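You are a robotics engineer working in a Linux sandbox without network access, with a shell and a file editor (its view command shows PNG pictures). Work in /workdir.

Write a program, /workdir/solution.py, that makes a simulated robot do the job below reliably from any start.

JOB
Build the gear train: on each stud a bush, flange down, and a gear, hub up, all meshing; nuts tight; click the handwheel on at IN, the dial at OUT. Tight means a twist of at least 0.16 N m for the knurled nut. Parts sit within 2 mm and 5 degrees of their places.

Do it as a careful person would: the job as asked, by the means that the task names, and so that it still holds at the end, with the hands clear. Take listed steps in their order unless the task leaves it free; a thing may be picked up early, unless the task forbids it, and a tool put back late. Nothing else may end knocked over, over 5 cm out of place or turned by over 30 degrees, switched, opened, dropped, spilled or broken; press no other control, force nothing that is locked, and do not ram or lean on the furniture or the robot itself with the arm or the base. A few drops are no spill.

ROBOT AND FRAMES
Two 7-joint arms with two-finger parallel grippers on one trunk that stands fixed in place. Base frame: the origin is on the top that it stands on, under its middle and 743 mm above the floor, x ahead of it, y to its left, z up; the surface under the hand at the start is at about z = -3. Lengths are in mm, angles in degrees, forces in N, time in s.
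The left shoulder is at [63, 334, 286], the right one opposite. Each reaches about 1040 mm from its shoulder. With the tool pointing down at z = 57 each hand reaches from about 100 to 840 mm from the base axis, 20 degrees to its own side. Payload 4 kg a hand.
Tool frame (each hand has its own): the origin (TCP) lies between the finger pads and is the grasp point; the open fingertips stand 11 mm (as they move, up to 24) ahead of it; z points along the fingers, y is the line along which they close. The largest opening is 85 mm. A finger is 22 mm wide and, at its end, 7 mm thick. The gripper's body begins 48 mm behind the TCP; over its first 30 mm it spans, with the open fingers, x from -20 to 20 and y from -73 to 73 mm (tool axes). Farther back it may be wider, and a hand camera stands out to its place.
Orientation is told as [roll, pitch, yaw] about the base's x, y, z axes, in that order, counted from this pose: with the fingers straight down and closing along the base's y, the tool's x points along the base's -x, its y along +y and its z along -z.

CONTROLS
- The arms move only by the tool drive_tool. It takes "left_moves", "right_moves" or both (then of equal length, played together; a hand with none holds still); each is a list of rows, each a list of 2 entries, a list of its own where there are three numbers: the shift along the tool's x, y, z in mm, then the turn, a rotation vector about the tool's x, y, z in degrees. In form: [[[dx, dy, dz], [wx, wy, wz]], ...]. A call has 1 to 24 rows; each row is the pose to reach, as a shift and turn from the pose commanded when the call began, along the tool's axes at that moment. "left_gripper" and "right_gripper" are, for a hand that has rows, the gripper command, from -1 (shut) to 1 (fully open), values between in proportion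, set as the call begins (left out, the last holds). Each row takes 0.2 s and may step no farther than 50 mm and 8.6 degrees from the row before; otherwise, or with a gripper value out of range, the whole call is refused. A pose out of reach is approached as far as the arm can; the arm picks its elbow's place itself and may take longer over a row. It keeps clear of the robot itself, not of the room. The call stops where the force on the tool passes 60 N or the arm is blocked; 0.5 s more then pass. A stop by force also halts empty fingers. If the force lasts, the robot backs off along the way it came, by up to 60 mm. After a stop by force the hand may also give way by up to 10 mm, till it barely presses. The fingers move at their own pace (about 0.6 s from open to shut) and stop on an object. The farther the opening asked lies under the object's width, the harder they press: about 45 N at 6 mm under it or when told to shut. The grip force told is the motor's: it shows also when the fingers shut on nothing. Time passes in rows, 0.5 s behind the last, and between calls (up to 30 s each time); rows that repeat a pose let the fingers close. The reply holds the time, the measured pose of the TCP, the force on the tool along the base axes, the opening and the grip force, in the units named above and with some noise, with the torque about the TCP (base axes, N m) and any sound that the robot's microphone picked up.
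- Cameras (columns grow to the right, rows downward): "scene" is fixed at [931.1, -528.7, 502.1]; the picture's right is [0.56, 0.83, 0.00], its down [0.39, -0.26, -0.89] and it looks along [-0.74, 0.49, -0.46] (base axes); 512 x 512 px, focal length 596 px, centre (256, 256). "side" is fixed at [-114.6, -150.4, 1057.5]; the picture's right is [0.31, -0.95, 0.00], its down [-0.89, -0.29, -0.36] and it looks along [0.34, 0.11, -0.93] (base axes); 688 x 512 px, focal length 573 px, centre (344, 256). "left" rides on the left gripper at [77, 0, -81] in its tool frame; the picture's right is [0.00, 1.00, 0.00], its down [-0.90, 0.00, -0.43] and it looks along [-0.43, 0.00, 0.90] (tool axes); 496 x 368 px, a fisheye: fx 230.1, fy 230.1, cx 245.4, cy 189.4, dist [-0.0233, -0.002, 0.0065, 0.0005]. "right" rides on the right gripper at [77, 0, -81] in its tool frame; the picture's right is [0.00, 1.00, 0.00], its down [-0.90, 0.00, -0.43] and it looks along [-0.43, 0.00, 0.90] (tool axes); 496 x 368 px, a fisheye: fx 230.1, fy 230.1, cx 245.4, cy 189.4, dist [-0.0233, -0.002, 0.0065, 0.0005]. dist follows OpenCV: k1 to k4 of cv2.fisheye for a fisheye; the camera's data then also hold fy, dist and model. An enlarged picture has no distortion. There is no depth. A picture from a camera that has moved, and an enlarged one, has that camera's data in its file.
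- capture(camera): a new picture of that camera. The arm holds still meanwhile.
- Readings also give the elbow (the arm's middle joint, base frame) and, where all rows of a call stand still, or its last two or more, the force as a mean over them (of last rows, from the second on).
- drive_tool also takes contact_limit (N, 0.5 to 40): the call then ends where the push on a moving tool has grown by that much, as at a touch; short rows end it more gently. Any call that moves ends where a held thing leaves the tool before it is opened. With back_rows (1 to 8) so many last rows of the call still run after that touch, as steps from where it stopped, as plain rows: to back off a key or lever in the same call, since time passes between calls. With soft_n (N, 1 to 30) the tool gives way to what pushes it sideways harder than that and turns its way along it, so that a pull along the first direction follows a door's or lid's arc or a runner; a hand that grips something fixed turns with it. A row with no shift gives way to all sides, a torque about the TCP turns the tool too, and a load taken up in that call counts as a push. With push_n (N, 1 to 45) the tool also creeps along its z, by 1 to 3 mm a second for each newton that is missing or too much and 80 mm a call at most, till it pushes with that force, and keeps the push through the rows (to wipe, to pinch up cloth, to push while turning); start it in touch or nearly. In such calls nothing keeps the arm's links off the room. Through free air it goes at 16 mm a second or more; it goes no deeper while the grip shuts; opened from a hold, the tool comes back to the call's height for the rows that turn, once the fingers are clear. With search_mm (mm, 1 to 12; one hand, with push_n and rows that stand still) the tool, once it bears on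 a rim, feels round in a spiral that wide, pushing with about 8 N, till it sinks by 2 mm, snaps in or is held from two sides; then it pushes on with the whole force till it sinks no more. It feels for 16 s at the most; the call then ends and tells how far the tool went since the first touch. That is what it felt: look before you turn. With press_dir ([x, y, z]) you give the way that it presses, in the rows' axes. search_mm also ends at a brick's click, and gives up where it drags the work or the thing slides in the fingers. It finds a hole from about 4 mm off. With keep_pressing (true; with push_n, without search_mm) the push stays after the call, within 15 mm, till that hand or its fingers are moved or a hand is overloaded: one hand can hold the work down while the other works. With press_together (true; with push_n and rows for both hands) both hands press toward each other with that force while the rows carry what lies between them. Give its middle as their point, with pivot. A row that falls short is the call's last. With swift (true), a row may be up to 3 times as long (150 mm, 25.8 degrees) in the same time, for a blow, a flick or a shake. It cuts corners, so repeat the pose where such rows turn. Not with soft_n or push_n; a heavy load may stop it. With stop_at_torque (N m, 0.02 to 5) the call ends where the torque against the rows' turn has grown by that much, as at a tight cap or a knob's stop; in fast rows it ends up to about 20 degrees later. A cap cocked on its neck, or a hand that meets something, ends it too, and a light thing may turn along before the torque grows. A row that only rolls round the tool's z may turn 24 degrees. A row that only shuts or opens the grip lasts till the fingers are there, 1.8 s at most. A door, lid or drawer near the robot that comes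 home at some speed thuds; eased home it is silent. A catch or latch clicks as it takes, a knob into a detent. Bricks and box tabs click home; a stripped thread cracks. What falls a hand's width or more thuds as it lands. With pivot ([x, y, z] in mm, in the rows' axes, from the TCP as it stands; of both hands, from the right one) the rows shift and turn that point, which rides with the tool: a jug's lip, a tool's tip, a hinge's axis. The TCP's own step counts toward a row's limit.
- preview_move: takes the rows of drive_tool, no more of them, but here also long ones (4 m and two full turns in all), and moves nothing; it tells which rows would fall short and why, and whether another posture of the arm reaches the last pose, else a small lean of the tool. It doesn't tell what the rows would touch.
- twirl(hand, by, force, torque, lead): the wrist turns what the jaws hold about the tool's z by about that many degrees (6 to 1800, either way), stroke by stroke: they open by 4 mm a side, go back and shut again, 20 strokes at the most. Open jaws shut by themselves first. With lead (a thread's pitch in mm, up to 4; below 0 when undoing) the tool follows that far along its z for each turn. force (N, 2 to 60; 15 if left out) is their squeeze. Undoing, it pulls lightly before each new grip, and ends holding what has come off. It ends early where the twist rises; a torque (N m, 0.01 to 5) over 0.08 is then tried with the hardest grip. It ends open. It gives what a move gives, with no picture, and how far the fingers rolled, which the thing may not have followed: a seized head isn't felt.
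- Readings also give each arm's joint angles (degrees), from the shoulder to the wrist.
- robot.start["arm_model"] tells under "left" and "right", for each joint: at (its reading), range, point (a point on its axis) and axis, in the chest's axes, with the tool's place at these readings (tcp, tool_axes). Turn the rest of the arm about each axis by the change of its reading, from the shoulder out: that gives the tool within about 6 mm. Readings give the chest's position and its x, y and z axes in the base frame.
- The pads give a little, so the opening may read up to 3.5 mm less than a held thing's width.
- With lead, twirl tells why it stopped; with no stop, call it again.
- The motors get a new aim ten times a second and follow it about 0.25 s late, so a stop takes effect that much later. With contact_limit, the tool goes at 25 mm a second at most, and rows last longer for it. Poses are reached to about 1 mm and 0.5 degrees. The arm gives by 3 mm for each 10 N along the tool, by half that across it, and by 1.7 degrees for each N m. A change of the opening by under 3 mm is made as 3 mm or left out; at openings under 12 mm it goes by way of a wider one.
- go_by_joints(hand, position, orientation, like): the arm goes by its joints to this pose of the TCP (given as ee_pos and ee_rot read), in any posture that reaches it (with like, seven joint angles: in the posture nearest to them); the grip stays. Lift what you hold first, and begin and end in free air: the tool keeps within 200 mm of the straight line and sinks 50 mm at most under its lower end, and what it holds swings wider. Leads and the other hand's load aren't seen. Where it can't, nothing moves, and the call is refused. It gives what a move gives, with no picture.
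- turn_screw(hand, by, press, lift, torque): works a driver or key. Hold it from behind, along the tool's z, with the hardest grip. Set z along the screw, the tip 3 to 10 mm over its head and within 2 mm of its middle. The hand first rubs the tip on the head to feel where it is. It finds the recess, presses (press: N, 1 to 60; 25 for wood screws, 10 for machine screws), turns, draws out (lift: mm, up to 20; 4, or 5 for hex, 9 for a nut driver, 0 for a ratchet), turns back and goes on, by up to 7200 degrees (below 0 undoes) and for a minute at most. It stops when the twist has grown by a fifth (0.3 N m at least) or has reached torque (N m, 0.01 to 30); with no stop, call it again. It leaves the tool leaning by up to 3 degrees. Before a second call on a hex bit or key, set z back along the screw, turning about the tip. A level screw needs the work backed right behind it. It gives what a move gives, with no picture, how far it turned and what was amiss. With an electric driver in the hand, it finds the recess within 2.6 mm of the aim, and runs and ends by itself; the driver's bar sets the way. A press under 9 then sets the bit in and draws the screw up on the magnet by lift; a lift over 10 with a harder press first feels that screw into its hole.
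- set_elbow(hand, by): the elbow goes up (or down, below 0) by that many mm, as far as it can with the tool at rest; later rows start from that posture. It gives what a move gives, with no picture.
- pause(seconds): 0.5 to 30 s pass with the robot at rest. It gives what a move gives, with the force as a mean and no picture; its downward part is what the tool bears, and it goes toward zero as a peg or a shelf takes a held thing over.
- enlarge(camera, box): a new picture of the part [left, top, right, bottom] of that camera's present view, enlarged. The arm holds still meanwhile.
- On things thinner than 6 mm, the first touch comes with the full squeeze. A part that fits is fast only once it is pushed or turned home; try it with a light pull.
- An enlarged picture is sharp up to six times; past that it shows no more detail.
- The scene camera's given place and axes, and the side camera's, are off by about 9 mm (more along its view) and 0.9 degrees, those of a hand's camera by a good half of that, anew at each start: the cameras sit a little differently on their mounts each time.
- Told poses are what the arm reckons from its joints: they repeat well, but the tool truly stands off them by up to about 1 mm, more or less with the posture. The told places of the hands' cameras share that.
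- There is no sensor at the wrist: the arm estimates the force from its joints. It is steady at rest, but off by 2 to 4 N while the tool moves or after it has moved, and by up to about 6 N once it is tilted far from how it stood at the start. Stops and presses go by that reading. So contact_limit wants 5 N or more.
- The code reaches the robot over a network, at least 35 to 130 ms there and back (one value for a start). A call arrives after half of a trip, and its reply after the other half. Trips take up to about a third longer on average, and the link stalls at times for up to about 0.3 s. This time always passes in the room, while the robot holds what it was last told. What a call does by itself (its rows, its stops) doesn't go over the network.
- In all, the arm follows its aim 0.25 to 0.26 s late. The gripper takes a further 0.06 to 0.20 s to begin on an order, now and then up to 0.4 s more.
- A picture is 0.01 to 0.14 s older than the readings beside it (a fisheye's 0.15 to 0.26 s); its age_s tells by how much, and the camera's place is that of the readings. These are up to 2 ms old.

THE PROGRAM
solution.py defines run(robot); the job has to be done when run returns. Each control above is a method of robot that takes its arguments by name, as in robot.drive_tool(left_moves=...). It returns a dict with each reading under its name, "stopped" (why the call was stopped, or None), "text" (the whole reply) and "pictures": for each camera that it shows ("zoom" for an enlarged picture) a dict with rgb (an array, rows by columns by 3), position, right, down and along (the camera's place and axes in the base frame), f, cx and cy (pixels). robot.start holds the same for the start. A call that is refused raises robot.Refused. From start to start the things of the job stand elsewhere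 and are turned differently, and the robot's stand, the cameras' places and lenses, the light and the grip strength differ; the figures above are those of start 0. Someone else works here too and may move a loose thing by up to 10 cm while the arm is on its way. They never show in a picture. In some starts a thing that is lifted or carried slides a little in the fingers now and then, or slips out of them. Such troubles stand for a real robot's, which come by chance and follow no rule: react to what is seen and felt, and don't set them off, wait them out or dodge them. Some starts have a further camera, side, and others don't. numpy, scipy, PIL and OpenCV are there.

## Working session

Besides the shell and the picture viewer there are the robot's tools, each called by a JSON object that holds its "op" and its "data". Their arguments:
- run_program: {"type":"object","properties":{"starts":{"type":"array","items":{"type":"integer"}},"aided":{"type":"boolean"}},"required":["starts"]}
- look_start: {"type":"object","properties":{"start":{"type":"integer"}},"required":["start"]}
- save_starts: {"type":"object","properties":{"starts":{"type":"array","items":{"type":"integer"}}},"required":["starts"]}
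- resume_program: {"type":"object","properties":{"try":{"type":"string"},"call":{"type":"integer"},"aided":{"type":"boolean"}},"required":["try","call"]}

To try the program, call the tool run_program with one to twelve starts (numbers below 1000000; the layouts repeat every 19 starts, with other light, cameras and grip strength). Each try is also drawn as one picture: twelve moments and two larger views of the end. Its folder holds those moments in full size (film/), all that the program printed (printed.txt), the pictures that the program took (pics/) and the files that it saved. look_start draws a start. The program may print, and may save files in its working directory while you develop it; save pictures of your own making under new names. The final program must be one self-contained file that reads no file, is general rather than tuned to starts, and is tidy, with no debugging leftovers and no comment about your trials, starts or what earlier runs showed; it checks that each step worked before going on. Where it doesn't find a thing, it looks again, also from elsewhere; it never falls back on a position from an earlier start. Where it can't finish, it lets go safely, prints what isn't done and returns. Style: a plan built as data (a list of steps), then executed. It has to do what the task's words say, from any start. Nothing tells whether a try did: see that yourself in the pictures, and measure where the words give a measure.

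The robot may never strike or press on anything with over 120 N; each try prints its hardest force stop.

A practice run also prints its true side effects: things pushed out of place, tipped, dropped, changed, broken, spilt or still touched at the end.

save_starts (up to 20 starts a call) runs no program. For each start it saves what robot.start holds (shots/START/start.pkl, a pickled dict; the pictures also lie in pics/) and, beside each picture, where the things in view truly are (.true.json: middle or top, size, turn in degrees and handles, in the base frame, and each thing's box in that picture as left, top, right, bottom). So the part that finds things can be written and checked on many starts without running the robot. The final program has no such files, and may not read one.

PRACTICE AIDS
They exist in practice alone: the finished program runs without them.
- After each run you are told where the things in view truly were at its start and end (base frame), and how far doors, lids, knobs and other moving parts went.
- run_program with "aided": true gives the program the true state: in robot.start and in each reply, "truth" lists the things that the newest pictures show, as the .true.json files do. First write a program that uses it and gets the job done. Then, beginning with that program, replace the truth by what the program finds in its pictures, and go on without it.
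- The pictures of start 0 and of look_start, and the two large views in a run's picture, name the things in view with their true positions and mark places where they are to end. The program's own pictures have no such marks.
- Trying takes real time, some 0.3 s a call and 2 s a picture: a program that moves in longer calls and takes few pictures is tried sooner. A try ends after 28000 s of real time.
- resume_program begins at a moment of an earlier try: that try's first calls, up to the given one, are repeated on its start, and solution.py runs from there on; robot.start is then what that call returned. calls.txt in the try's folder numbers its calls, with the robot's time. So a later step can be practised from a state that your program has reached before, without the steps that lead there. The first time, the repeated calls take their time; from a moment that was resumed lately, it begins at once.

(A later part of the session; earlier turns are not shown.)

{"op": "run_program", "data": {"starts": [0,3,4,7,8,9,10,12,16,18], "aided": true}}

```text
start 0: the program ran to its end; ended at 1864 s after 1075 calls; force stops 0; side effects: none; picture: runs/020_start0/film.png
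truly, at the start (base frame, mm): gear bush middle [152.0, 267.0, 10.0], turned 147.0 degrees; smallest train gear middle [453.0, 83.0, 8.0], turned 63.0 degrees; gear bush middle [223.0, 150.0, 10.0], turned 73.0 degrees; large train gear middle [211.0, -224.0, 8.0], turned -168.0 degrees; gear bush middle [390.0, -198.0, 10.0], turned -125.0 degrees; small train gear middle [301.0, 241.0, 8.0], turned -14.0 degrees; gear bush middle [490.0, -99.0, 10.0], turned -126.0 degrees; largest train gear middle [119.0, 156.0, 8.0], turned -126.0 degrees; gear bush middle [567.0, -91.0, 10.0], turned 100.0 degrees; medium train gear middle [466.0, -364.0, 8.0], turned -121.0 degrees; knurled nut middle [55.0, -73.0, 5.0], turned -68.0 degrees; knurled nut middle [464.0, -213.0, 5.0], turned 24.0 degrees; knurled nut middle [513.0, -287.0, 5.0], turned 156.0 degrees; handwheel middle [-101.0, 2.0, 19.0], turned 149.0 degrees; dial middle [421.0, 3.0, 7.0], turned 88.0 degrees
truly, at the end (base frame, mm): gear bush middle [289.0, -45.0, 34.0], turned 106.0 degrees; smallest train gear middle [176.0, 17.0, 35.0], turned 38.0 degrees; gear bush middle [175.0, 18.0, 34.0], turned 63.0 degrees; large train gear middle [219.0, 7.0, 35.0], turned -140.0 degrees; gear bush middle [219.0, 8.0, 34.0], turned -127.0 degrees; small train gear middle [237.0, -38.0, 35.0], turned 96.0 degrees; gear bush middle [237.0, -38.0, 34.0], turned -144.0 degrees; largest train gear middle [289.0, -45.0, 35.0], turned -145.0 degrees; gear bush middle [317.0, -94.0, 34.0], turned 85.0 degrees; medium train gear middle [466.0, -364.0, 8.0], turned -121.0 degrees; knurled nut middle [55.0, -73.0, 5.0], turned -68.0 degrees; knurled nut middle [464.0, -213.0, 5.0], turned 24.0 degrees; knurled nut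 middle [513.0, -287.0, 5.0], turned 156.0 degrees; handwheel middle [-101.0, 2.0, 19.0], turned 149.0 degrees; dial middle [421.0, 3.0, 7.0], turned 88.0 degrees; pen pot middle [22.0, 550.0, 46.0], turned -38.0 degrees
gear in mesh on stud 2: no clear way to look at a part from the side
fling before gear in mesh on stud 4: no clear way to fling
gear in mesh on stud 5: no clear way to the medium gear
gear in mesh on stud 5: no clear way to the medium gear
gear in mesh on stud 5: no clear way to the medium gear
gear in mesh on stud 5: no clear way to the medium gear
gear in mesh on stud 5: no clear way to the medium gear
gear in mesh on stud 5: no clear way to the medium gear
gear in mesh on stud 5: no clear way to the medium gear
gear in mesh on stud 5: no clear way to the medium gear
gear in mesh on stud 5: no clear way to the medium gear
gear in mesh on stud 5: no clear way to the medium gear
Not done: gear in mesh on stud 5; fling before nut tight on stud 2; nut tight on stud 2; fling before nut tight on stud 3; nut tight on stud 3; fling before nut tight on stud 4; nut tight on stud 4; fling before handwheel clicked on at IN; handwheel clicked on at IN; fling before dial clicked on at OUT; dial clicked on at OUT

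start 3: the program ran to its end; ended at 2452 s after 1188 calls; force stops 0; side effects: none; picture: runs/020_start3/film.png
truly, at the start (base frame, mm): gear bush middle [293.0, 83.0, 9.0], turned 66.0 degrees; smallest train gear middle [131.0, -393.0, 7.0], turned 123.0 degrees; gear bush middle [153.0, 400.0, 9.0], turned -34.0 degrees; large train gear middle [423.0, -300.0, 7.0], turned 73.0 degrees; gear bush middle [271.0, 302.0, 9.0], turned -34.0 degrees; small train gear middle [-40.0, 98.0, 7.0], turned 115.0 degrees; gear bush middle [370.0, -154.0, 9.0], turned 123.0 degrees; largest train gear middle [179.0, 280.0, 7.0], turned 160.0 degrees; gear bush middle [36.0, 95.0, 9.0], turned 36.0 degrees; medium train gear middle [75.0, -152.0, 7.0], turned 112.0 degrees; knurled nut middle [308.0, 23.0, 5.0], turned 48.0 degrees; knurled nut middle [310.0, 216.0, 5.0], turned -148.0 degrees; knurled nut middle [194.0, -250.0, 5.0], turned 42.0 degrees; handwheel middle [408.0, 172.0, 18.0], turned -108.0 degrees; dial middle [483.0, -107.0, 7.0], turned -155.0 degrees; calculator middle [501.0, -469.0, 7.0], turned -97.0 degrees
truly, at the end (base frame, mm): 
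gear in mesh on stud 1: the smallest gear is not where it was
gear in mesh on stud 1: no clear way to look at a part from the side
gear in mesh on stud 1: the smallest gear is not in the fingers any more
gear in mesh on stud 2: no clear way to look at a part from the side
gear in mesh on stud 2: no clear way to look at a part from the side
gear in mesh on stud 2: no clear way to look at a part from the side
gear in mesh on stud 2: no clear way to look at a part from the side
gear in mesh on stud 2: no clear way to look at a part from the side
gear in mesh on stud 2: no clear way to look at a part from the side
gear in mesh on stud 2: the fingers did not get hold of the large gear
gear in mesh on stud 2: no clear way to look at a part from the side
gear in mesh on stud 2: no clear way to the large gear
gear in mesh on stud 2: no clear way to the large gear
Not done: gear in mesh on stud 2; fling before gear in mesh on stud 3; gear in mesh on stud 3; fling before gear in mesh on stud 4; gear in mesh on stud 4; fling before gear in mesh on stud 5; gear in mesh on stud 5; fling before nut tight on stud 2; nut tight on stud 2; fling before nut tight on stud 3; nut tight on stud 3; fling before nut tight on stud 4; nut tight on stud 4; fling before handwheel clicked on at IN; handwheel clicked on at IN; fling before dial clicked on at OUT; dial clicked on at OUT

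start 4: the program ran to its end; ended at 475 s after 314 calls; force stops 0; side effects: none; picture: runs/020_start4/film.png
truly, at the start (base frame, mm): gear bush middle [104.0, -71.0, 10.0], turned 124.0 degrees; smallest train gear middle [803.0, 107.0, 8.0], turned -35.0 degrees; gear bush middle [162.0, -105.0, 10.0], turned -139.0 degrees; large train gear middle [677.0, 42.0, 8.0], turned -101.0 degrees; gear bush middle [317.0, -99.0, 10.0], turned 94.0 degrees; small train gear middle [196.0, 11.0, 8.0], turned -32.0 degrees; gear bush middle [750.0, 235.0, 10.0], turned 1.0 degrees; largest train gear middle [312.0, 245.0, 8.0], turned -92.0 degrees; gear bush middle [551.0, -133.0, 10.0], turned -71.0 degrees; medium train gear middle [531.0, 215.0, 8.0], turned -29.0 degrees; knurled nut middle [441.0, 196.0, 6.0], turned 141.0 degrees; knurled nut middle [675.0, 135.0, 6.0], turned -14.0 degrees; knurled nut middle [432.0, -105.0, 6.0], turned 17.0 degrees; handwheel middle [160.0, 157.0, 19.0], turned -60.0 degrees; dial middle [663.0, 264.0, 8.0], turned -81.0 degrees
truly, at the end (base frame, mm): gear bush middle [409.0, -81.0, 7.0], turned 107.0 degrees; smallest train gear middle [803.0, 107.0, 8.0], turned -35.0 degrees; gear bush middle [417.0, 25.0, 34.0], turned -108.0 degrees; large train gear middle [677.0, 42.0, 8.0], turned -101.0 degrees; gear bush middle [374.0, 49.0, 34.0], turned 115.0 degrees; small train gear middle [196.0, 11.0, 8.0], turned -32.0 degrees; gear bush middle [750.0, 235.0, 10.0], turned 1.0 degrees; largest train gear middle [312.0, 245.0, 8.0], turned -92.0 degrees; gear bush middle [334.0, 30.0, 34.0], turned -41.0 degrees; medium train gear middle [531.0, 215.0, 8.0], turned -29.0 degrees; knurled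 nut middle [441.0, 196.0, 6.0], turned 141.0 degrees; knurled nut middle [675.0, 135.0, 6.0], turned -14.0 degrees; knurled nut middle [432.0, -105.0, 6.0], turned 17.0 degrees; handwheel middle [160.0, 157.0, 19.0], turned -60.0 degrees; dial middle [663.0, 264.0, 8.0], turned -81.0 degrees; pen pot middle [-119.0, 349.0, 47.0], turned 1.0 degrees
bush on stud 1: the bush is not where it was
bush on stud 4: no clear way to the bush
bush on stud 4: no clear way to the bush
bush on stud 4: no clear way to the bush
bush on stud 4: no clear way to the bush
bush on stud 4: no clear way to the bush
bush on stud 4: no clear way to the bush
bush on stud 4: no clear way to the bush
bush on stud 4: no clear way to the bush
bush on stud 4: no clear way to the bush
bush on stud 4: no clear way to the bush
Not done: bush on stud 4; fling before bush on stud 5; bush on stud 5; fling before gear in mesh on stud 1; gear in mesh on stud 1; fling before gear in mesh on stud 2; gear in mesh on stud 2; fling before gear in mesh on stud 3; gear in mesh on stud 3; fling before gear in mesh on stud 4; gear in mesh on stud 4; fling before gear in mesh on stud 5; gear in mesh on stud 5; fling before nut tight on stud 2; nut tight on stud 2; fling before nut tight on stud 3; nut tight on stud 3; fling before nut tight on stud 4; nut tight on stud 4; fling before handwheel clicked on at IN; handwheel clicked on at IN; fling before dial clicked on at OUT; dial clicked on at OUT

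start 7: the program ran to its end; ended at 686 s after 416 calls; force stops 0; side effects: none; picture: runs/020_start7/film.png
truly, at the start (base frame, mm): gear bush middle [176.0, 353.0, 10.0], turned 139.0 degrees; smallest train gear middle [166.0, -113.0, 8.0], turned 27.0 degrees; gear bush middle [109.0, 405.0, 10.0], turned 11.0 degrees; large train gear middle [326.0, 107.0, 8.0], turned 79.0 degrees; gear bush middle [107.0, -61.0, 10.0], turned -95.0 degrees; small train gear middle [-57.0, 325.0, 8.0], turned -117.0 degrees; gear bush middle [60.0, -165.0, 10.0], turned 50.0 degrees; largest train gear middle [404.0, 524.0, 8.0], turned -128.0 degrees; gear bush middle [259.0, 71.0, 10.0], turned 37.0 degrees; medium train gear middle [264.0, -137.0, 8.0], turned 136.0 degrees; knurled nut middle [404.0, 282.0, 5.0], turned 124.0 degrees; knurled nut middle [177.0, 413.0, 5.0], turned -87.0 degrees; knurled nut middle [351.0, -58.0, 5.0], turned -19.0 degrees; handwheel middle [273.0, 326.0, 19.0], turned -55.0 degrees; dial middle [-10.0, -137.0, 7.0], turned -75.0 degrees; calculator middle [408.0, -426.0, 7.0], turned -106.0 degrees
truly, at the end (base frame, mm): gear bush middle [176.0, 353.0, 10.0], turned 139.0 degrees; smallest train gear middle [166.0, -113.0, 8.0], turned 27.0 degrees; gear bush middle [109.0, 405.0, 10.0], turned 11.0 degrees; large train gear middle [326.0, 107.0, 8.0], turned 79.0 degrees; gear bush middle [-2.0, 74.0, 10.0], turned 114.0 degrees; small train gear middle [-57.0, 325.0, 8.0], turned -117.0 degrees; gear bush middle [60.0, -165.0, 10.0], turned 50.0 degrees; largest train gear middle [404.0, 524.0, 8.0], turned -128.0 degrees; gear bush middle [167.0, 211.0, 34.0], turned 52.0 degrees; medium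 train gear middle [264.0, -137.0, 8.0], turned 136.0 degrees; knurled nut middle [404.0, 282.0, 5.0], turned 124.0 degrees; knurled nut middle [177.0, 413.0, 5.0], turned -87.0 degrees; knurled nut middle [351.0, -58.0, 5.0], turned -19.0 degrees; handwheel middle [273.0, 326.0, 19.0], turned -55.0 degrees; dial middle [-10.0, -137.0, 7.0], turned -75.0 degrees; pen pot middle [535.0, 626.0, 46.0], turned -96.0 degrees
bush on stud 2: no clear way to look at a part from the side
bush on stud 2: no clear way to look at a part from the side
bush on stud 2: no clear way to look at a part from the side
bush on stud 2: no clear way to look at a part from the side
bush on stud 2: no clear way to look at a part from the side
bush on stud 2: no clear way to look at a part from the side
bush on stud 2: no clear way to look at a part from the side
bush on stud 2: no clear way to look at a part from the side
bush on stud 2: no clear way to look at a part from the side
bush on stud 2: no clear way to look at a part from the side
Not done: bush on stud 2; fling before bush on stud 3; bush on stud 3; fling before bush on stud 4; bush on stud 4; fling before bush on stud 5; bush on stud 5; fling before gear in mesh on stud 1; gear in mesh on stud 1; fling before gear in mesh on stud 2; gear in mesh on stud 2; fling before gear in mesh on stud 3; gear in mesh on stud 3; fling before gear in mesh on stud 4; gear in mesh on stud 4; fling before gear in mesh on stud 5; gear in mesh on stud 5; fling before nut tight on stud 2; nut tight on stud 2; fling before nut tight on stud 3; nut tight on stud 3; fling before nut tight on stud 4; nut tight on stud 4; fling before handwheel clicked on at IN; handwheel clicked on at IN; fling before dial clicked on at OUT; dial clicked on at OUT

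start 8: the program ran to its end; ended at 1672 s after 843 calls; force stops 0; side effects: none; picture: runs/020_start8/film.png
truly, at the start (base frame, mm): gear bush middle [1.0, 164.0, 7.0], turned 176.0 degrees; smallest train gear middle [381.0, 198.0, 6.0], turned -72.0 degrees; gear bush middle [-183.0, -57.0, 7.0], turned 67.0 degrees; large train gear middle [459.0, -216.0, 6.0], turned -90.0 degrees; gear bush middle [273.0, -108.0, 7.0], turned 48.0 degrees; small train gear middle [-63.0, 267.0, 6.0], turned 157.0 degrees; gear bush middle [524.0, 50.0, 7.0], turned -167.0 degrees; largest train gear middle [18.0, -149.0, 6.0], turned -69.0 degrees; gear bush middle [443.0, 186.0, 7.0], turned -20.0 degrees; medium train gear middle [449.0, 65.0, 6.0], turned 92.0 degrees; knurled nut middle [116.0, 212.0, 3.0], turned 82.0 degrees; knurled nut middle [409.0, -98.0, 3.0], turned 60.0 degrees; knurled nut middle [396.0, -223.0, 3.0], turned 100.0 degrees; handwheel middle [208.0, 263.0, 17.0], turned -57.0 degrees; dial middle [261.0, 169.0, 5.0], turned 17.0 degrees
truly, at the end (base frame, mm): gear bush middle [173.0, 43.0, 31.0], turned 146.0 degrees; smallest train gear middle [132.0, 26.0, 33.0], turned -164.0 degrees; gear bush middle [311.0, 18.0, 31.0], turned -8.0 degrees; large train gear middle [173.0, 43.0, 33.0], turned -33.0 degrees; gear bush middle [132.0, 26.0, 31.0], turned 46.0 degrees; small train gear middle [100.0, 71.0, 30.0], turned 46.0 degrees; gear bush middle [260.0, 41.0, 31.0], turned 162.0 degrees; largest train gear middle [18.0, -149.0, 6.0], turned -69.0 degrees; gear bush middle [214.0, 17.0, 31.0], turned -129.0 degrees; medium train gear middle [449.0, 65.0, 6.0], turned 92.0 degrees; knurled nut middle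 [116.0, 212.0, 3.0], turned 82.0 degrees; knurled nut middle [409.0, -98.0, 3.0], turned 60.0 degrees; knurled nut middle [396.0, -223.0, 3.0], turned 100.0 degrees; handwheel middle [208.0, 263.0, 17.0], turned -57.0 degrees; dial middle [261.0, 169.0, 5.0], turned 17.0 degrees; pen pot middle [-303.0, 371.0, 44.0], turned -3.0 degrees
gear in mesh on stud 3: no clear way to look at a part from the side
gear in mesh on stud 3: no clear way to look at a part from the side
gear in mesh on stud 3: no clear way to look at a part from the side
gear in mesh on stud 3: no clear way to look at a part from the side
gear in mesh on stud 3: no clear way to look at a part from the side
gear in mesh on stud 3: no clear way to look at a part from the side
gear in mesh on stud 3: no clear way to look at a part from the side
gear in mesh on stud 3: no clear way to look at a part from the side
gear in mesh on stud 3: no clear way to look at a part from the side
gear in mesh on stud 3: no clear way to look at a part from the side
Not done: gear in mesh on stud 3; fling before gear in mesh on stud 4; gear in mesh on stud 4; fling before gear in mesh on stud 5; gear in mesh on stud 5; fling before nut tight on stud 2; nut tight on stud 2; fling before nut tight on stud 3; nut tight on stud 3; fling before nut tight on stud 4; nut tight on stud 4; fling before handwheel clicked on at IN; handwheel clicked on at IN; fling before dial clicked on at OUT; dial clicked on at OUT

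start 9: the program ran to its end; ended at 1328 s after 672 calls; force stops 0; side effects: none; picture: runs/020_start9/film.png
truly, at the start (base frame, mm): gear bush middle [36.0, -202.0, 8.0], turned 55.0 degrees; smallest train gear middle [208.0, -239.0, 6.0], turned 176.0 degrees; gear bush middle [466.0, 73.0, 8.0], turned 19.0 degrees; large train gear middle [323.0, -410.0, 6.0], turned 60.0 degrees; gear bush middle [502.0, -222.0, 8.0], turned 150.0 degrees; small train gear middle [132.0, -180.0, 6.0], turned 129.0 degrees; gear bush middle [607.0, -241.0, 8.0], turned 75.0 degrees; largest train gear middle [196.0, 161.0, 6.0], turned 0.0 degrees; gear bush middle [316.0, -264.0, 8.0], turned 96.0 degrees; medium train gear middle [451.0, -326.0, 6.0], turned -146.0 degrees; knurled nut middle [420.0, -6.0, 4.0], turned 20.0 degrees; knurled nut middle [142.0, -16.0, 4.0], turned 137.0 degrees; knurled nut middle [457.0, -124.0, 4.0], turned 170.0 degrees; handwheel middle [2.0, 212.0, 17.0], turned 55.0 degrees; dial middle [510.0, -70.0, 6.0], turned -112.0 degrees
truly, at the end (base frame, mm): 
fling before bush on stud 2: the fingers did not get hold of the bush
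gear in mesh on stud 1: no clear way to the smallest gear
gear in mesh on stud 1: no clear way to the smallest gear
gear in mesh on stud 1: no clear way to the smallest gear
gear in mesh on stud 1: no clear way to the smallest gear
gear in mesh on stud 1: no clear way to the smallest gear
gear in mesh on stud 1: no clear way to the smallest gear
gear in mesh on stud 1: no clear way to the smallest gear
gear in mesh on stud 1: no clear way to the smallest gear
gear in mesh on stud 1: no clear way to the smallest gear
gear in mesh on stud 1: no clear way to the smallest gear
Not done: gear in mesh on stud 1; fling before gear in mesh on stud 2; gear in mesh on stud 2; fling before gear in mesh on stud 3; gear in mesh on stud 3; fling before gear in mesh on stud 4; gear in mesh on stud 4; fling before gear in mesh on stud 5; gear in mesh on stud 5; fling before nut tight on stud 2; nut tight on stud 2; fling before nut tight on stud 3; nut tight on stud 3; fling before nut tight on stud 4; nut tight on stud 4; fling before handwheel clicked on at IN; handwheel clicked on at IN; fling before dial clicked on at OUT; dial clicked on at OUT

start 10: the program ran to its end; ended at 1724 s after 920 calls; force stops 0; side effects: cg gear is still touched; picture: runs/020_start10/film.png
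truly, at the start (base frame, mm): gear bush middle [541.0, 364.0, 6.0], turned 74.0 degrees; smallest train gear middle [244.0, -157.0, 4.0], turned -9.0 degrees; gear bush middle [558.0, 118.0, 6.0], turned 56.0 degrees; large train gear middle [62.0, -179.0, 4.0], turned -88.0 degrees; gear bush middle [544.0, 302.0, 6.0], turned -119.0 degrees; small train gear middle [367.0, 417.0, 4.0], turned 176.0 degrees; gear bush middle [135.0, 95.0, 6.0], turned 48.0 degrees; largest train gear middle [634.0, 523.0, 4.0], turned 4.0 degrees; gear bush middle [495.0, 146.0, 6.0], turned 23.0 degrees; medium train gear middle [222.0, 252.0, 4.0], turned -32.0 degrees; knurled nut middle [405.0, -76.0, 2.0], turned -168.0 degrees; knurled nut middle [387.0, -122.0, 2.0], turned -10.0 degrees; knurled nut middle [204.0, 185.0, 2.0], turned 115.0 degrees; handwheel middle [621.0, 82.0, 15.0], turned 29.0 degrees; dial middle [293.0, -111.0, 4.0], turned 41.0 degrees
truly, at the end (base frame, mm): gear bush middle [300.0, 88.0, 30.0], turned 14.0 degrees; smallest train gear middle [412.0, 229.0, 31.0], turned 36.0 degrees; gear bush middle [401.0, 186.0, 30.0], turned 55.0 degrees; large train gear middle [401.0, 186.0, 31.0], turned 146.0 degrees; gear bush middle [348.0, 116.0, 30.0], turned -164.0 degrees; small train gear middle [356.0, 168.0, 31.0], turned -159.0 degrees; gear bush middle [356.0, 168.0, 30.0], turned 33.0 degrees; largest train gear middle [349.0, 116.0, 114.0], turned 14.0 degrees; gear bush middle [411.0, 229.0, 30.0], turned 22.0 degrees; medium train gear middle [222.0, 252.0, 4.0], turned -32.0 degrees; knurled nut middle [405.0, -76.0, 2.0], turned -168.0 degrees; knurled nut middle [387.0, -122.0, 2.0], turned -10.0 degrees; knurled nut middle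 [204.0, 185.0, 2.0], turned 115.0 degrees; handwheel middle [666.0, 135.0, 15.0], turned 39.0 degrees; dial middle [293.0, -111.0, 4.0], turned 41.0 degrees
fling before gear in mesh on stud 4: the largest gear is not in the fingers any more
gear in mesh on stud 4: no clear way to put the largest gear down
gear in mesh on stud 4: no clear way to put the largest gear down
gear in mesh on stud 4: no clear way to put the largest gear down
gear in mesh on stud 4: no clear way to put the largest gear down
gear in mesh on stud 4: no clear way to put the largest gear down
gear in mesh on stud 4: no clear way to put the largest gear down
gear in mesh on stud 4: no clear way to put the largest gear down
gear in mesh on stud 4: no clear way to put the largest gear down
gear in mesh on stud 4: no clear way to put the largest gear down
gear in mesh on stud 4: no clear way to put the largest gear down
Not done: gear in mesh on stud 4; fling before gear in mesh on stud 5; gear in mesh on stud 5; fling before nut tight on stud 2; nut tight on stud 2; fling before nut tight on stud 3; nut tight on stud 3; fling before nut tight on stud 4; nut tight on stud 4; fling before handwheel clicked on at IN; handwheel clicked on at IN; fling before dial clicked on at OUT; dial clicked on at OUT

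start 12: the program ran to its end; ended at 3413 s after 1552 calls; force stops 0; side effects: cg nut on the floor; picture: runs/020_start12/film.png
truly, at the start (base frame, mm): gear bush middle [44.0, 194.0, 3.0], turned -7.0 degrees; smallest train gear middle [430.0, -460.0, 1.0], turned 78.0 degrees; gear bush middle [120.0, 165.0, 3.0], turned -120.0 degrees; large train gear middle [452.0, -347.0, 1.0], turned 128.0 degrees; gear bush middle [227.0, 150.0, 3.0], turned -165.0 degrees; small train gear middle [103.0, 93.0, 1.0], turned -147.0 degrees; gear bush middle [555.0, -287.0, 3.0], turned -178.0 degrees; largest train gear middle [256.0, 270.0, 1.0], turned 116.0 degrees; gear bush middle [595.0, -85.0, 3.0], turned -147.0 degrees; medium train gear middle [415.0, -36.0, 1.0], turned 123.0 degrees; knurled nut middle [248.0, 67.0, -2.0], turned -66.0 degrees; knurled nut middle [92.0, -71.0, -2.0], turned 80.0 degrees; knurled nut middle [496.0, -256.0, -2.0], turned 103.0 degrees; handwheel middle [12.0, -167.0, 12.0], turned -33.0 degrees; dial middle [514.0, -98.0, 0.0], turned -140.0 degrees
truly, at the end (base frame, mm): gear bush middle [349.0, -198.0, 27.0], turned -77.0 degrees; smallest train gear middle [227.0, -65.0, 28.0], turned 164.0 degrees; gear bush middle [329.0, -145.0, 27.0], turned -136.0 degrees; large train gear middle [269.0, -82.0, 28.0], turned 176.0 degrees; gear bush middle [227.0, -65.0, 27.0], turned -83.0 degrees; small train gear middle [279.0, -130.0, 28.0], turned 94.0 degrees; gear bush middle [278.0, -130.0, 27.0], turned -157.0 degrees; largest train gear middle [329.0, -146.0, 28.0], turned 100.0 degrees; gear bush middle [269.0, -82.0, 27.0], turned -155.0 degrees; medium train gear middle [349.0,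 -198.0, 28.0], turned 133.0 degrees; knurled nut middle [-902.0, -1290.0, -738.0], turned -139.0 degrees; knurled nut middle [268.0, -82.0, 47.0], turned 52.0 degrees; knurled nut middle [279.0, -130.0, 47.0], turned 149.0 degrees; handwheel middle [12.0, -167.0, 12.0], turned -33.0 degrees; dial middle [514.0, -98.0, 0.0], turned -140.0 degrees
fling before gear in mesh on stud 2: the fingers did not get hold of the large gear
nut tight on stud 4: no clear way to the nut
nut tight on stud 4: no clear way to the nut
nut tight on stud 4: no clear way to the nut
nut tight on stud 4: no clear way to the nut
nut tight on stud 4: no clear way to the nut
nut tight on stud 4: no clear way to the nut
nut tight on stud 4: no clear way to the nut
nut tight on stud 4: no clear way to the nut
nut tight on stud 4: no clear way to the nut
nut tight on stud 4: no clear way to the nut
Not done: nut tight on stud 4; fling before handwheel clicked on at IN; handwheel clicked on at IN; fling before dial clicked on at OUT; dial clicked on at OUT

start 16: the program ran to its end; ended at 4170 s after 1560 calls; force stops 0; side effects: cg bush is still touched; picture: runs/020_start16/film.png
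truly, at the start (base frame, mm): gear bush middle [465.0, 362.0, 5.0], turned -46.0 degrees; smallest train gear middle [162.0, 170.0, 4.0], turned -141.0 degrees; gear bush middle [126.0, 228.0, 5.0], turned 178.0 degrees; large train gear middle [556.0, 98.0, 4.0], turned -7.0 degrees; gear bush middle [456.0, 309.0, 5.0], turned 130.0 degrees; small train gear middle [368.0, 435.0, 4.0], turned -14.0 degrees; gear bush middle [309.0, -109.0, 5.0], turned 63.0 degrees; largest train gear middle [157.0, 451.0, 4.0], turned 9.0 degrees; gear bush middle [231.0, -57.0, 5.0], turned 147.0 degrees; medium train gear middle [234.0, -202.0, 4.0], turned -103.0 degrees; knurled nut middle [332.0, -15.0, 1.0], turned -14.0 degrees; knurled nut middle [169.0, 264.0, 1.0], turned -154.0 degrees; knurled nut middle [500.0, 274.0, 1.0], turned 176.0 degrees; handwheel middle [550.0, 421.0, 15.0], turned -100.0 degrees; dial middle [220.0, 101.0, 3.0], turned 13.0 degrees
truly, at the end (base frame, mm): gear bush middle [328.0, 281.0, 129.0], turned 111.0 degrees; smallest train gear middle [162.0, 170.0, 4.0], turned -141.0 degrees; gear bush middle [365.0, 238.0, 29.0], turned 148.0 degrees; large train gear middle [556.0, 98.0, 4.0], turned -7.0 degrees; gear bush middle [348.0, 278.0, 29.0], turned 112.0 degrees; small train gear middle [368.0, 435.0, 4.0], turned -14.0 degrees; gear bush middle [309.0, -109.0, 5.0], turned 63.0 degrees; largest train gear middle [157.0, 451.0, 4.0], turned 9.0 degrees; gear bush middle [472.0, -9.0, 5.0], turned 0.0 degrees; medium train gear middle [234.0, -202.0, 4.0], turned -103.0 degrees; knurled nut middle [332.0, -15.0, 1.0], turned -14.0 degrees; knurled nut middle [169.0, 264.0, 1.0], turned -154.0 degrees; knurled nut middle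 [500.0, 274.0, 1.0], turned 176.0 degrees; handwheel middle [550.0, 421.0, 15.0], turned -100.0 degrees; dial middle [220.0, 101.0, 3.0], turned 13.0 degrees
bush on stud 3: no clear way to look at a part from the side
bush on stud 3: no clear way to look at a part from the side
bush on stud 3: no clear way to look at a part from the side
bush on stud 3: no clear way to put the bush down
bush on stud 3: no clear way to put the bush down
bush on stud 3: no clear way to put the bush down
bush on stud 3: no clear way to put the bush down
bush on stud 3: no clear way to put the bush down
bush on stud 3: no clear way to put the bush down
bush on stud 3: no clear way to put the bush down
Not done: bush on stud 3; fling before bush on stud 4; bush on stud 4; fling before bush on stud 5; bush on stud 5; fling before gear in mesh on stud 1; gear in mesh on stud 1; fling before gear in mesh on stud 2; gear in mesh on stud 2; fling before gear in mesh on stud 3; gear in mesh on stud 3; fling before gear in mesh on stud 4; gear in mesh on stud 4; fling before gear in mesh on stud 5; gear in mesh on stud 5; fling before nut tight on stud 2; nut tight on stud 2; fling before nut tight on stud 3; nut tight on stud 3; fling before nut tight on stud 4; nut tight on stud 4; fling before handwheel clicked on at IN; handwheel clicked on at IN; fling before dial clicked on at OUT; dial clicked on at OUT

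start 18: the program ran to its end; ended at 1159 s after 604 calls; force stops 0; side effects: none; picture: runs/020_start18/film.png
truly, at the start (base frame, mm): gear bush middle [405.0, 393.0, 3.0], turned -90.0 degrees; smallest train gear middle [284.0, -221.0, 1.0], turned 170.0 degrees; gear bush middle [348.0, 252.0, 3.0], turned -35.0 degrees; large train gear middle [86.0, -212.0, 1.0], turned 7.0 degrees; gear bush middle [108.0, -96.0, 3.0], turned -74.0 degrees; small train gear middle [25.0, 131.0, 1.0], turned 120.0 degrees; gear bush middle [22.0, -187.0, 3.0], turned -134.0 degrees; largest train gear middle [232.0, 321.0, 1.0], turned 173.0 degrees; gear bush middle [321.0, -29.0, 3.0], turned 102.0 degrees; medium train gear middle [446.0, -32.0, 1.0], turned -146.0 degrees; knurled nut middle [395.0, 339.0, -1.0], turned -14.0 degrees; knurled nut middle [406.0, 162.0, -1.0], turned -50.0 degrees; knurled nut middle [364.0, -236.0, -1.0], turned 156.0 degrees; handwheel middle [329.0, 366.0, 12.0], turned -12.0 degrees; dial middle [518.0, -128.0, 1.0], turned 29.0 degrees; calculator middle [510.0, -502.0, 1.0], turned -101.0 degrees
truly, at the end (base frame, mm): gear bush middle [214.0, -66.0, 27.0], turned -129.0 degrees; smallest train gear middle [444.0, 102.0, 1.0], turned 122.0 degrees; gear bush middle [211.0, 32.0, 27.0], turned -36.0 degrees; large train gear middle [86.0, -212.0, 1.0], turned 7.0 degrees; gear bush middle [236.0, 73.0, 27.0], turned -28.0 degrees; small train gear middle [25.0, 131.0, 1.0], turned 120.0 degrees; gear bush middle [236.0, -14.0, 27.0], turned -103.0 degrees; largest train gear middle [232.0, 321.0, 1.0], turned 173.0 degrees; gear bush middle [218.0, 114.0, 27.0], turned 117.0 degrees; medium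 train gear middle [446.0, -32.0, 1.0], turned -146.0 degrees; knurled nut middle [395.0, 339.0, -1.0], turned -14.0 degrees; knurled nut middle [406.0, 162.0, -1.0], turned -50.0 degrees; knurled nut middle [364.0, -236.0, -1.0], turned 156.0 degrees; handwheel middle [329.0, 366.0, 12.0], turned -12.0 degrees; dial middle [518.0, -128.0, 1.0], turned 29.0 degrees; pen pot middle [551.0, 557.0, 40.0], turned -91.0 degrees
gear in mesh on stud 1: the smallest gear is not where it was
gear in mesh on stud 1: the fingers did not get hold of the smallest gear
gear in mesh on stud 1: no clear way to the smallest gear
gear in mesh on stud 1: no clear way to the smallest gear
gear in mesh on stud 1: no clear way to the smallest gear
gear in mesh on stud 1: no clear way to the smallest gear
gear in mesh on stud 1: no clear way to the smallest gear
gear in mesh on stud 1: no clear way to the smallest gear
gear in mesh on stud 1: no clear way to the smallest gear
gear in mesh on stud 1: no clear way to the smallest gear
Not done: gear in mesh on stud 1; fling before gear in mesh on stud 2; gear in mesh on stud 2; fling before gear in mesh on stud 3; gear in mesh on stud 3; fling before gear in mesh on stud 4; gear in mesh on stud 4; fling before gear in mesh on stud 5; gear in mesh on stud 5; fling before nut tight on stud 2; nut tight on stud 2; fling before nut tight on stud 3; nut tight on stud 3; fling before nut tight on stud 4; nut tight on stud 4; fling before handwheel clicked on at IN; handwheel clicked on at IN; fling before dial clicked on at OUT; dial clicked on at OUT
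```

```bash
cd /workdir && cat > lg.sh <<'E'
#!/bin/bash
# usage: lg.sh RUN
grep -E "FLUNG|examine|TROUBLE|put aside|tumbled sight|dropped at" runs/$1/log.txt | sed -E 's/ [0-9]+s\]/]/; s/\[([0-9.]+ +){5}[0-9.]+ *\]//; s/([0-9]{2})\.[0-9]*/\1/g; s/ +/ /g; s/TROUBLE .*stud [0-9]/!!/' | cut -c1-${2:-170} | uniq -f1 -c | sed -E 's/^ +1 //; s/^ +/x/'
E
chmod +x lg.sh; for s in 0 4 9 18; do echo "== $s"; ./lg.sh 020_start$s; done
```

```text
== 0
[458] FLUNG bush 45 -45 [-40 138 75] [301 100 72]
[480] examine [259 116 29] bush 0.65 [248 115 8.34] [ 0.95 -0.25 -0.17] [('gear bush', [260, 112, 6.0], 99)]
[515] examine [311 145 29] medium gear 0.23 [278 107 44] [-0.39 -0.56 0.74] []
[552] examine [461 -62 29] medium gear 0.27 [373 -82 10 ] [ 0.48 -0.4 -0.79] []
[590] examine [ 569 -118 29] medium gear 0.19 [ 482 -139 71] [ 0.32 -0.33 -0.89] []
[625] examine [148 86 29] medium gear 0.43 [205 64 4.3 ] [ 0.54 0.63 -0.55] []
[659] examine [210 71 29] medium gear 0.46 [213 60 8.99] [ 0.48 0.56 -0.67] []
[664] tumbled sight [ 0. -0.5 0. ] 0.78
[676] put aside 14 [519 0.42 -0.51] -0.17 [('gear bush', ([-19, 0.2 , 25]), 14, 124)]
[801] FLUNG large gear 0 -45 [-88 -23 94 ] [165 1.84 91]
[811] !! no clear way to look at a part from the side
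[851] examine [115 -81 29] large gear 0.58 [102 -52 -2.69] [0. 0. 1.] [('rain gear', [102, -52, 8.0], 0)]
[870] put aside 0.2 [520 -19 -3. ] -0.18 [('rain gear', ([ 8.07, 0.74, 35]), 0, 58)]
[948] FLUNG small gear 45 -45 [ 18 109 106] [331 40 104]
[971] examine [353 31 29] small gear 0.6 [355 27 -4.03] [0. 0. 1.] [('rain gear', [356, 27, 8.0], 0)]
[1026] !! no clear way to fling
[1031] put aside 0.18 [419 120 -2.62] 0.06 [('rain gear', ([-21, 0.21, 27]), 0, -156)]
x10 [1075] !! no clear way to the medium gear
== 4
[149] !! the bush is not where it was
[187] examine [ 243 -103 29] bush 0.74 [ 242 -102 -2.68] [ 0. -0.03 1. ] [('gear bush', [242, -103, 10], 0)]
[291] FLUNG bush 60 -45 [ -82 -132 103] [341 -98 101]
[314] examine [406 -84 29] bush 0.66 [397 -85 8.3 ] [ 0.94 0.29 -0.17] [('gear bush', [409, -81, 7.0], 99)]
x10 [314] !! no clear way to the bush
== 9
[168] FLUNG bush 0 -30 [-74 -10 74 ] [252 -82 71]
[201] examine [354 -16 28] bush 0.59 [359 -9.69 8.12] [-0.81 -0.55 -0.19] [('gear bush', [350, -17, 5.0], 99)]
[210] tumbled sight [-0.5 -1.5 0. ] 0.71
[223] put aside 16 [520 20 -0.06] 0.36 [('gear bush', ([-20, 0.44, 27]), 14, -81)]
[268] !! the fingers did not get hold of the bush
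[308] examine [488 11 28] bush 0.62 [488 8.71 -3.67] [-0.04 0. 1. ] [('gear bush', [488, 8.0, 8.0], 0)]
[458] FLUNG smallest gear 60 -30 [ 54 -47 82 ] [ 313 -201 78]
[503] examine [280 163 28] smallest gear 0.25 [244 116 47] [ 0.45 -0.44 0.78] []
[550] examine [346 74 28] smallest gear 0.32 [347 12 44] [ 0.4 0.32 -0.86] []
[581] examine [ 256 -201 28] smallest gear 0.28 [ 242 -143 33] [ 0.8 0.53 -0.28] []
[619] examine [ 333 -505 28] smallest gear 0.23 [ 305 -587 49] [ 0.35 0.37 -0.86] []
[655] examine [297 66 28] smallest gear 0.4 [243 3.79 -7.71] [ 0.51 -0.58 0.64] []
[672] examine [249 -2.27 28] smallest gear 0.46 [243 -19 3.67] [-0.48 0.56 -0.68] []
x10 [672] !! no clear way to the smallest gear
== 18
[291] FLUNG bush 60 -45 [55 7.32 74 ] [226 -33 65]
[319] examine [220 -11 22] bush 0.59 [183 -9.04 25] [-0.87 0.45 -0.2 ] [('gear bush', [173, -3.0, 24], 99)]
[325] tumbled sight [-0.5 0. 0. ] 0.55
[334] put aside 31 [439 59 -2.64] 0.97 [('gear bush', ([-23, 0.94, 23]), 29, -142)]
[364] examine [445 65 22] bush 0.7 [444 63 -9.37] [0. 0. 1.] [('gear bush', [445, 64, 3.0], 0)]
[420] FLUNG smallest gear 45 -45 [-57 100 93 ] [323 78 84]
[451] examine [314 44 22] smallest gear 0.46 [312 44 -10] [0.03 0.03 1. ] []
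[457] !! the smallest gear is not where it was
[489] examine [312 49 22] smallest gear 0.47 [291 73 22] [ 0.73 -0.05 -0.69] []
[500] tumbled sight [4.5 5.5 0. ] 0.59
[504] !! the fingers did not get hold of the smallest gear
[539] examine [327 43 22] smallest gear 0.49 [327 45 10] [-0.02 -0.02 -1. ] []
[547] tumbled sight [0.5 0. 0. ] 0.64
[560] put aside 74 [420 59 7.36] -0.99 [('rain gear', ([ 9.52, 0.73, 32]), 75, 151)]
[592] examine [309 195 22] smallest gear 0.4 [260 150 3.85] [ 0.07 0.62 -0.78] []
[604] examine [261 156 22] smallest gear 0.44 [275 124 4.2 ] [ 0.72 -0.02 -0.7 ] []
x8 [604] !! no clear way to the smallest gear
```

```bash
cd /workdir && for s in 3 7 8 10 12 16; do echo "== $s"; ./lg.sh 020_start$s 140 | grep -vE "examine .* 0\.[12][0-9]? \["; done
```

```text
== 3
[185] FLUNG bush 0 -45 [-49 125 56] [293 91 51 ]
[211] examine [308 88 27] bush 0.66 [309 86 -3.78] [-0.05 -0.01 1. ] [('gear bush', [308, 87, 9.0], 0)]
[340] put aside 0.22 [440 0.3 -4.65] 0.04 [('gear bush', ([ 5.46, 0.12, 31]), 0, -49)]
[377] !! the smallest gear is not where it was
[397] !! no clear way to look at a part from the side
[521] examine [ 490 -325 27] smallest gear 0.32 [ 517 -291 44] [0.56 0.05 0.83] []
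[567] examine [ 74 -425 27] smallest gear 0.51 [ 71 -429 -4.54] [ 0. -0.03 1. ] [('rain gear', [73, -429, 7.0], 0)]
[589] !! the smallest gear is not in the fingers any more
[589] dropped at [440 -0.01 50] [ 50 265 54]
[639] examine [294 77 27] smallest gear 0.41 [272 21 36 ] [-0.69 -0.02 0.72] []
[669] examine [264 21 27] smallest gear 0.38 [278 -7.83 36] [-0.8 0.02 0.6 ] []
[740] examine [439 -0.21 27] smallest gear 0.48 [439 1.85 -4.47] [-0.11 -0.05 0.99] [('rain gear', [437, 2.0, 7.0], 0)]
[812] FLUNG large gear 60 -45 [97 -2.27 94 ] [175 -63 89]
x6 [829] !! no clear way to look at a part from the side
[969] examine [82 41 27] large gear 0.31 [20 6.36 31] [ 0.48 0.23 -0.85] []
[993] examine [ 105 -219 27] large gear 0.32 [ 56 -270 9.66] [ 0.17 0.53 -0.83] []
[1021] examine [ 65 -58 27] large gear 0.47 [ 38 -68 15] [ 0. 0. -1.] [('rain gear', [39, -70, 8.0], 173)]
[1027] tumbled sight [0. 1. 0.] 0.47
[1041] put aside 79 [440 -0.05 25 ] 1.02 [('rain gear', ([-32, 0.18, 26]), 80, 131)]
[1085] examine [264 201 27] large gear 0.34 [243 148 31] [ 0.63 0.08 -0.77] []
[1104] examine [250 149 27] large gear 0.44 [244 104 33 ] [ 0.68 0.13 -0.72] []
[1114] tumbled sight [ 8. -9.5 0. ] 0.59
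[1118] !! the fingers did not get hold of the large gear
[1139] !! no clear way to look at a part from the side
[1188] examine [80 24 27] large gear 0.43 [101 35 15] [ 0.81 0.02 -0.58] []
x2 [1188] !! no clear way to the large gear
== 7
[233] FLUNG bush 60 -45 [ 46 -132 42] [25 88 39]
x10 [245] !! no clear way to look at a part from the side
== 8
[250] FLUNG bush 45 -45 [ 52 -121 66] [267 -98 61]
[282] examine [187 -79 27] bush 0.66 [178 -73 6.2 ] [ 0.77 -0.61 -0.19] [('gear bush', [187, -81, 4.0], 99)]
[287] tumbled sight [0.5 0.5 0. ] 0.73
[299] put aside 15 [439 -20 -2.03] -0.1 [('gear bush', ([-19, 0.17, 27]), 14, -79)]
[515] FLUNG small gear 45 -30 [-93 30 86 ] [127 59 81]
x3 [525] !! no clear way to look at a part from the side
[598] examine [-67 44 27] small gear 0.37 [-30 36 -10] [ 0.44 -0.53 0.72] []
x2 [598] !! no clear way to look at a part from the side
[658] examine [-66 44 27] small gear 0.43 [ -9.93 50 -11] [ 0.16 -0.86 0.48] []
x2 [658] !! no clear way to look at a part from the side
[728] examine [-67 45 27] small gear 0.36 [-30 33 -12] [ 0.46 -0.52 0.72] []
[728] !! no clear way to look at a part from the side
[763] examine [-67 45 27] small gear 0.41 [ -6. 50 -10] [ 0.03 -0.86 0.51] []
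[763] !! no clear way to look at a part from the side
[786] examine [246 -59 27] small gear 0.37 [305 -30 9.35] [-0.09 -0.73 -0.68] []
[801] examine [305 -37 27] small gear 0.39 [300 -30 11] [-0.05 -0.9 -0.44] []
[843] examine [-68 43 27] small gear 0.38 [-27 34 -13] [ 0.44 -0.53 0.72] []
[843] !! no clear way to look at a part from the side
== 10
[387] FLUNG large gear 45 -45 [-118 -115 47] [339 320 41 ]
[428] examine [356 292 25] large gear 0.5 [371 308 14] [ 0.15 -0.11 -0.98] [('rain gear', [372, 307, 6.0], 171)]
[435] tumbled sight [-1. 1.5 0. ] 0.4
[445] put aside 75 [460 -0.12 23] 0.22 [('rain gear', ([26, -0.13, 43]), 83, -61)]
[487] examine [469 269 25] large gear 0.47 [414 274 4.74] [ 0.42 0.55 -0.72] []
[514] examine [418 280 25] large gear 0.34 [420 269 5.04] [ 0.4 0.52 -0.75] []
[558] examine [257 173 25] large gear 0.42 [312 186 38] [ 0.74 -0.58 -0.34] []
[575] examine [320 179 25] large gear 0.41 [302 194 36] [ 0.75 -0.62 0.22] []
[687] examine [491 -8.6 25] large gear 0.49 [495 30 13] [ 0.01 -0.02 -1. ] []
[709] examine [495 30 25] large gear 0.46 [494 30 13] [-0.04 -0.04 -1. ] []
[715] tumbled sight [2. 0.5 0. ] 0.46
[733] put aside 74 [459 -0.57 22] -0.63 [('rain gear', ([19, 0.21, 42]), 75, 161)]
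[768] examine [460 -12 25] large gear 0.59 [465 16 -7.13] [0. 0. 1.] [('rain gear', [466, 16, 4.0], 0)]
[866] !! the largest gear is not in the fingers any more
[866] dropped at [445 73 37] [ 11 119 43]
[902] examine [433 51 25] largest gear 0.55 [447 70 -7.28] [-0.04 0.04 1. ] [('rain gear', [447, 72, 4.0], 0)]
x10 [920] !! no clear way to put the largest gear down
== 12
[223] FLUNG bush 45 -30 [ 77 -101 64] [ 269 -253 54]
[262] examine [ 292 -278 22] bush 0.67 [ 290 -285 1.74] [-0.09 0.98 -0.19] [('gear bush', [289, -274, -1.0], 99)]
[268] tumbled sight [-0.5 0.5 0. ] 0.57
[282] put aside 33 [460 39 -2.62] 1.33 [('gear bush', ([-24, -0.28, 24]), 31, -75)]
[318] examine [454 37 22] bush 0.75 [454 36 -9.47] [ 0. -0.03 1. ] [('gear bush', [454, 36, 3.0], 0)]
[369] FLUNG bush 45 -45 [ -81 -123 42] [ 144 -152 32]
[410] examine [ 149 -151 22] bush 0.66 [ 140 -153 0.99] [ 0.97 0.18 -0.17] [('gear bush', [152, -151, -1.0], 99)]
[418] tumbled sight [0.5 1. 0. ] 0.63
[428] put aside 14 [459 40 -6.12] 1.01 [('gear bush', ([-19, -0.06, 27]), 14, -129)]
[509] FLUNG bush 60 -45 [ 77 131 54] [440 -94 44]
[541] examine [ 457 -123 22] bush 0.74 [ 458 -123 -10] [0. 0. 1.] [('gear bush', [458, -124, 3.0], 0)]
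[589] FLUNG bush 60 -45 [ 123 -102 93] [ 300 -288 83]
[619] examine [ 308 -285 22] bush 0.72 [ 304 -286 -10] [ 0. -0.03 1. ] [('gear bush', [305, -287, 3.0], 0)]
[705] !! the fingers did not get hold of the large gear
[748] examine [ 383 -350 22] large gear 0.6 [ 369 -330 -10] [0. 0. 1.] [('rain gear', [369, -331, 1.0], 0)]
[848] FLUNG largest gear 60 -30 [-15 7.41 98 ] [ 285 -111 88]
[887] examine [ 193 -194 22] largest gear 0.56 [ 205 -192 -9.69] [-0.01 -0.03 1. ] [('rain gear', [205, -193, 1.0], 0)]
[1020] FLUNG nut 0 -30 [112 -35 75 ] [ 342 -234 65]
[1112] examine [ 373 -261 22] nut 0.42 [ 302 -243 -7.3 ] [0.68 0.67 0.28] []
[1132] examine [ 308 -237 22] nut 0.32 [ 308 -228 12] [0.61 0.4 0.69] []
[1162] examine [ 423 -216 22] nut 0.43 [ 410 -155 -10] [-0.7 -0.6 0.37] []
[1215] examine [ 309 -290 22] nut 0.34 [ 366 -246 20] [ 0.52 -0.47 -0.72] []
[1234] examine [ 370 -250 22] nut 0.35 [ 396 -242 14] [-0.48 0.53 0.7 ] []
[1307] examine [361 -52 22] nut 0.31 [333 -70 -14] [-0.55 -0.5 0.67] []
[1385] examine [ 381 -107 22] nut 0.31 [ 360 -108 -14] [-0.52 -0.4 0.75] []
[1436] examine [ 43 -263 22] nut 0.42 [ 30 -279 -6. ] [-0.02 -0.94 0.35] []
[1456] put aside 0.19 [440 -0.31 -9.63] 0.08 [('urled nut', ([ 5.06, 0.76, 29 ]), 0, 140)]
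x10 [1552] !! no clear way to the nut
== 16
[199] FLUNG bush 45 -30 [-110 38 74 ] [390 299 64]
[267] examine [259 277 21] bush 0.31 [300 302 25] [ 0.76 0.01 -0.65] []
[587] examine [288 349 21] bush 0.31 [318 335 -11] [-0.01 -0.7 0.72] []
[722] FLUNG bush 60 -45 [ 48 -125 58] [219 147 48]
[754] examine [225 172 21] bush 0.58 [226 182 2.69] [-0.06 -0.99 -0.15] [('gear bush', [225, 169, 2.0], 99)]
[784] !! no clear way to look at a part from the side
[915] examine [259 92 21] bush 0.36 [294 110 11] [0.61 0.07 0.79] []
[934] examine [301 111 21] bush 0.36 [289 102 14] [ 0.79 -0.04 0.61] []
[952] !! no clear way to look at a part from the side
[983] examine [224 154 21] bush 0.3 [251 138 24] [ 0.59 -0. 0.81] []
[1032] examine [259 96 21] bush 0.33 [294 102 9.44] [ 0.6 -0.02 0.8 ] []
[1048] examine [301 102 21] bush 0.32 [273 114 -4.31] [ 0.78 -0. 0.63] []
[1273] !! no clear way to look at a part from the side
[1486] examine [344 17 21] bush 0.3 [370 45 14] [-0.07 -0.99 0.11] []
[1522] examine [433 307 21] bush 0.57 [393 304 27] [-0.92 -0.34 -0.17] [('gear bush', [382, 299, 26], 99)]
[1531] tumbled sight [0. 5.5 0. ] 0.72
[1543] put aside 0.43 [460 -20 -7.53] 2.7 [('gear bush', ([-12, -0.58, 35]), 26, -1.0)]
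[1555] tumbled sight [3.5 1.5 0. ] 0.71
x7 [1560] !! no clear way to put the bush down
```

```bash
cd /workdir && grep -A14 "^\[91[0-9]" runs/020_start10/log.txt | cut -c1-220 | head -24; echo; grep -A6 "^\[155[5-9]" runs/020_start16/log.txt | cut -c1-220 | head -14
```

```text
[912 1717s] grip score 0.79
[912 1717s] gripped 23.1 [-0.23 -0.15 33.63] true [('rain gear', ([ 0.9 , -0.39, 33.5 ]), 0, -2.0)]
[919 1723s] held 23.1 slid [-0.01  0.22 -6.  ] 0.8 true [('rain gear', ([ 0.23, -0.5 , 40.4 ]), 0, 14.0)]
[920 1724s] TROUBLE gear in mesh on stud 4 no clear way to put the largest gear down
[920 1724s] ===== gear in mesh on stud 4
[920 1724s] TROUBLE gear in mesh on stud 4 no clear way to put the largest gear down
[920 1724s] ===== gear in mesh on stud 4
[920 1724s] TROUBLE gear in mesh on stud 4 no clear way to put the largest gear down
[920 1724s] ===== gear in mesh on stud 4
[920 1724s] TROUBLE gear in mesh on stud 4 no clear way to put the largest gear down
[920 1724s] ===== gear in mesh on stud 4
[920 1724s] TROUBLE gear in mesh on stud 4 no clear way to put the largest gear down
[920 1724s] ===== gear in mesh on stud 4
[920 1724s] TROUBLE gear in mesh on stud 4 no clear way to put the largest gear down
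[920 1724s] ===== gear in mesh on stud 4
[920 1724s] TROUBLE gear in mesh on stud 4 no clear way to put the largest gear down
[920 1724s] ===== gear in mesh on stud 4

[1555 4163s] tumbled sight [3.5 1.5 0. ] 0.71
[1558 4168s] gripped 14.1 [-12.91  -0.14  28.65] true [('gear bush', ([ 0.96,  0.35, 34.23]), 99, 111.0), ('gear bush', ([38.86, -9.45,  7.61]), 0, 112.0)]
[1560 4170s] TROUBLE bush on stud 3 no clear way to put the bush down
[1560 4170s] ===== bush on stud 3
[1560 4170s] TROUBLE bush on stud 3 no clear way to put the bush down
[1560 4170s] ===== bush on stud 3
[1560 4170s] TROUBLE bush on stud 3 no clear way to put the bush down
[1560 4170s] ===== bush on stud 3
```

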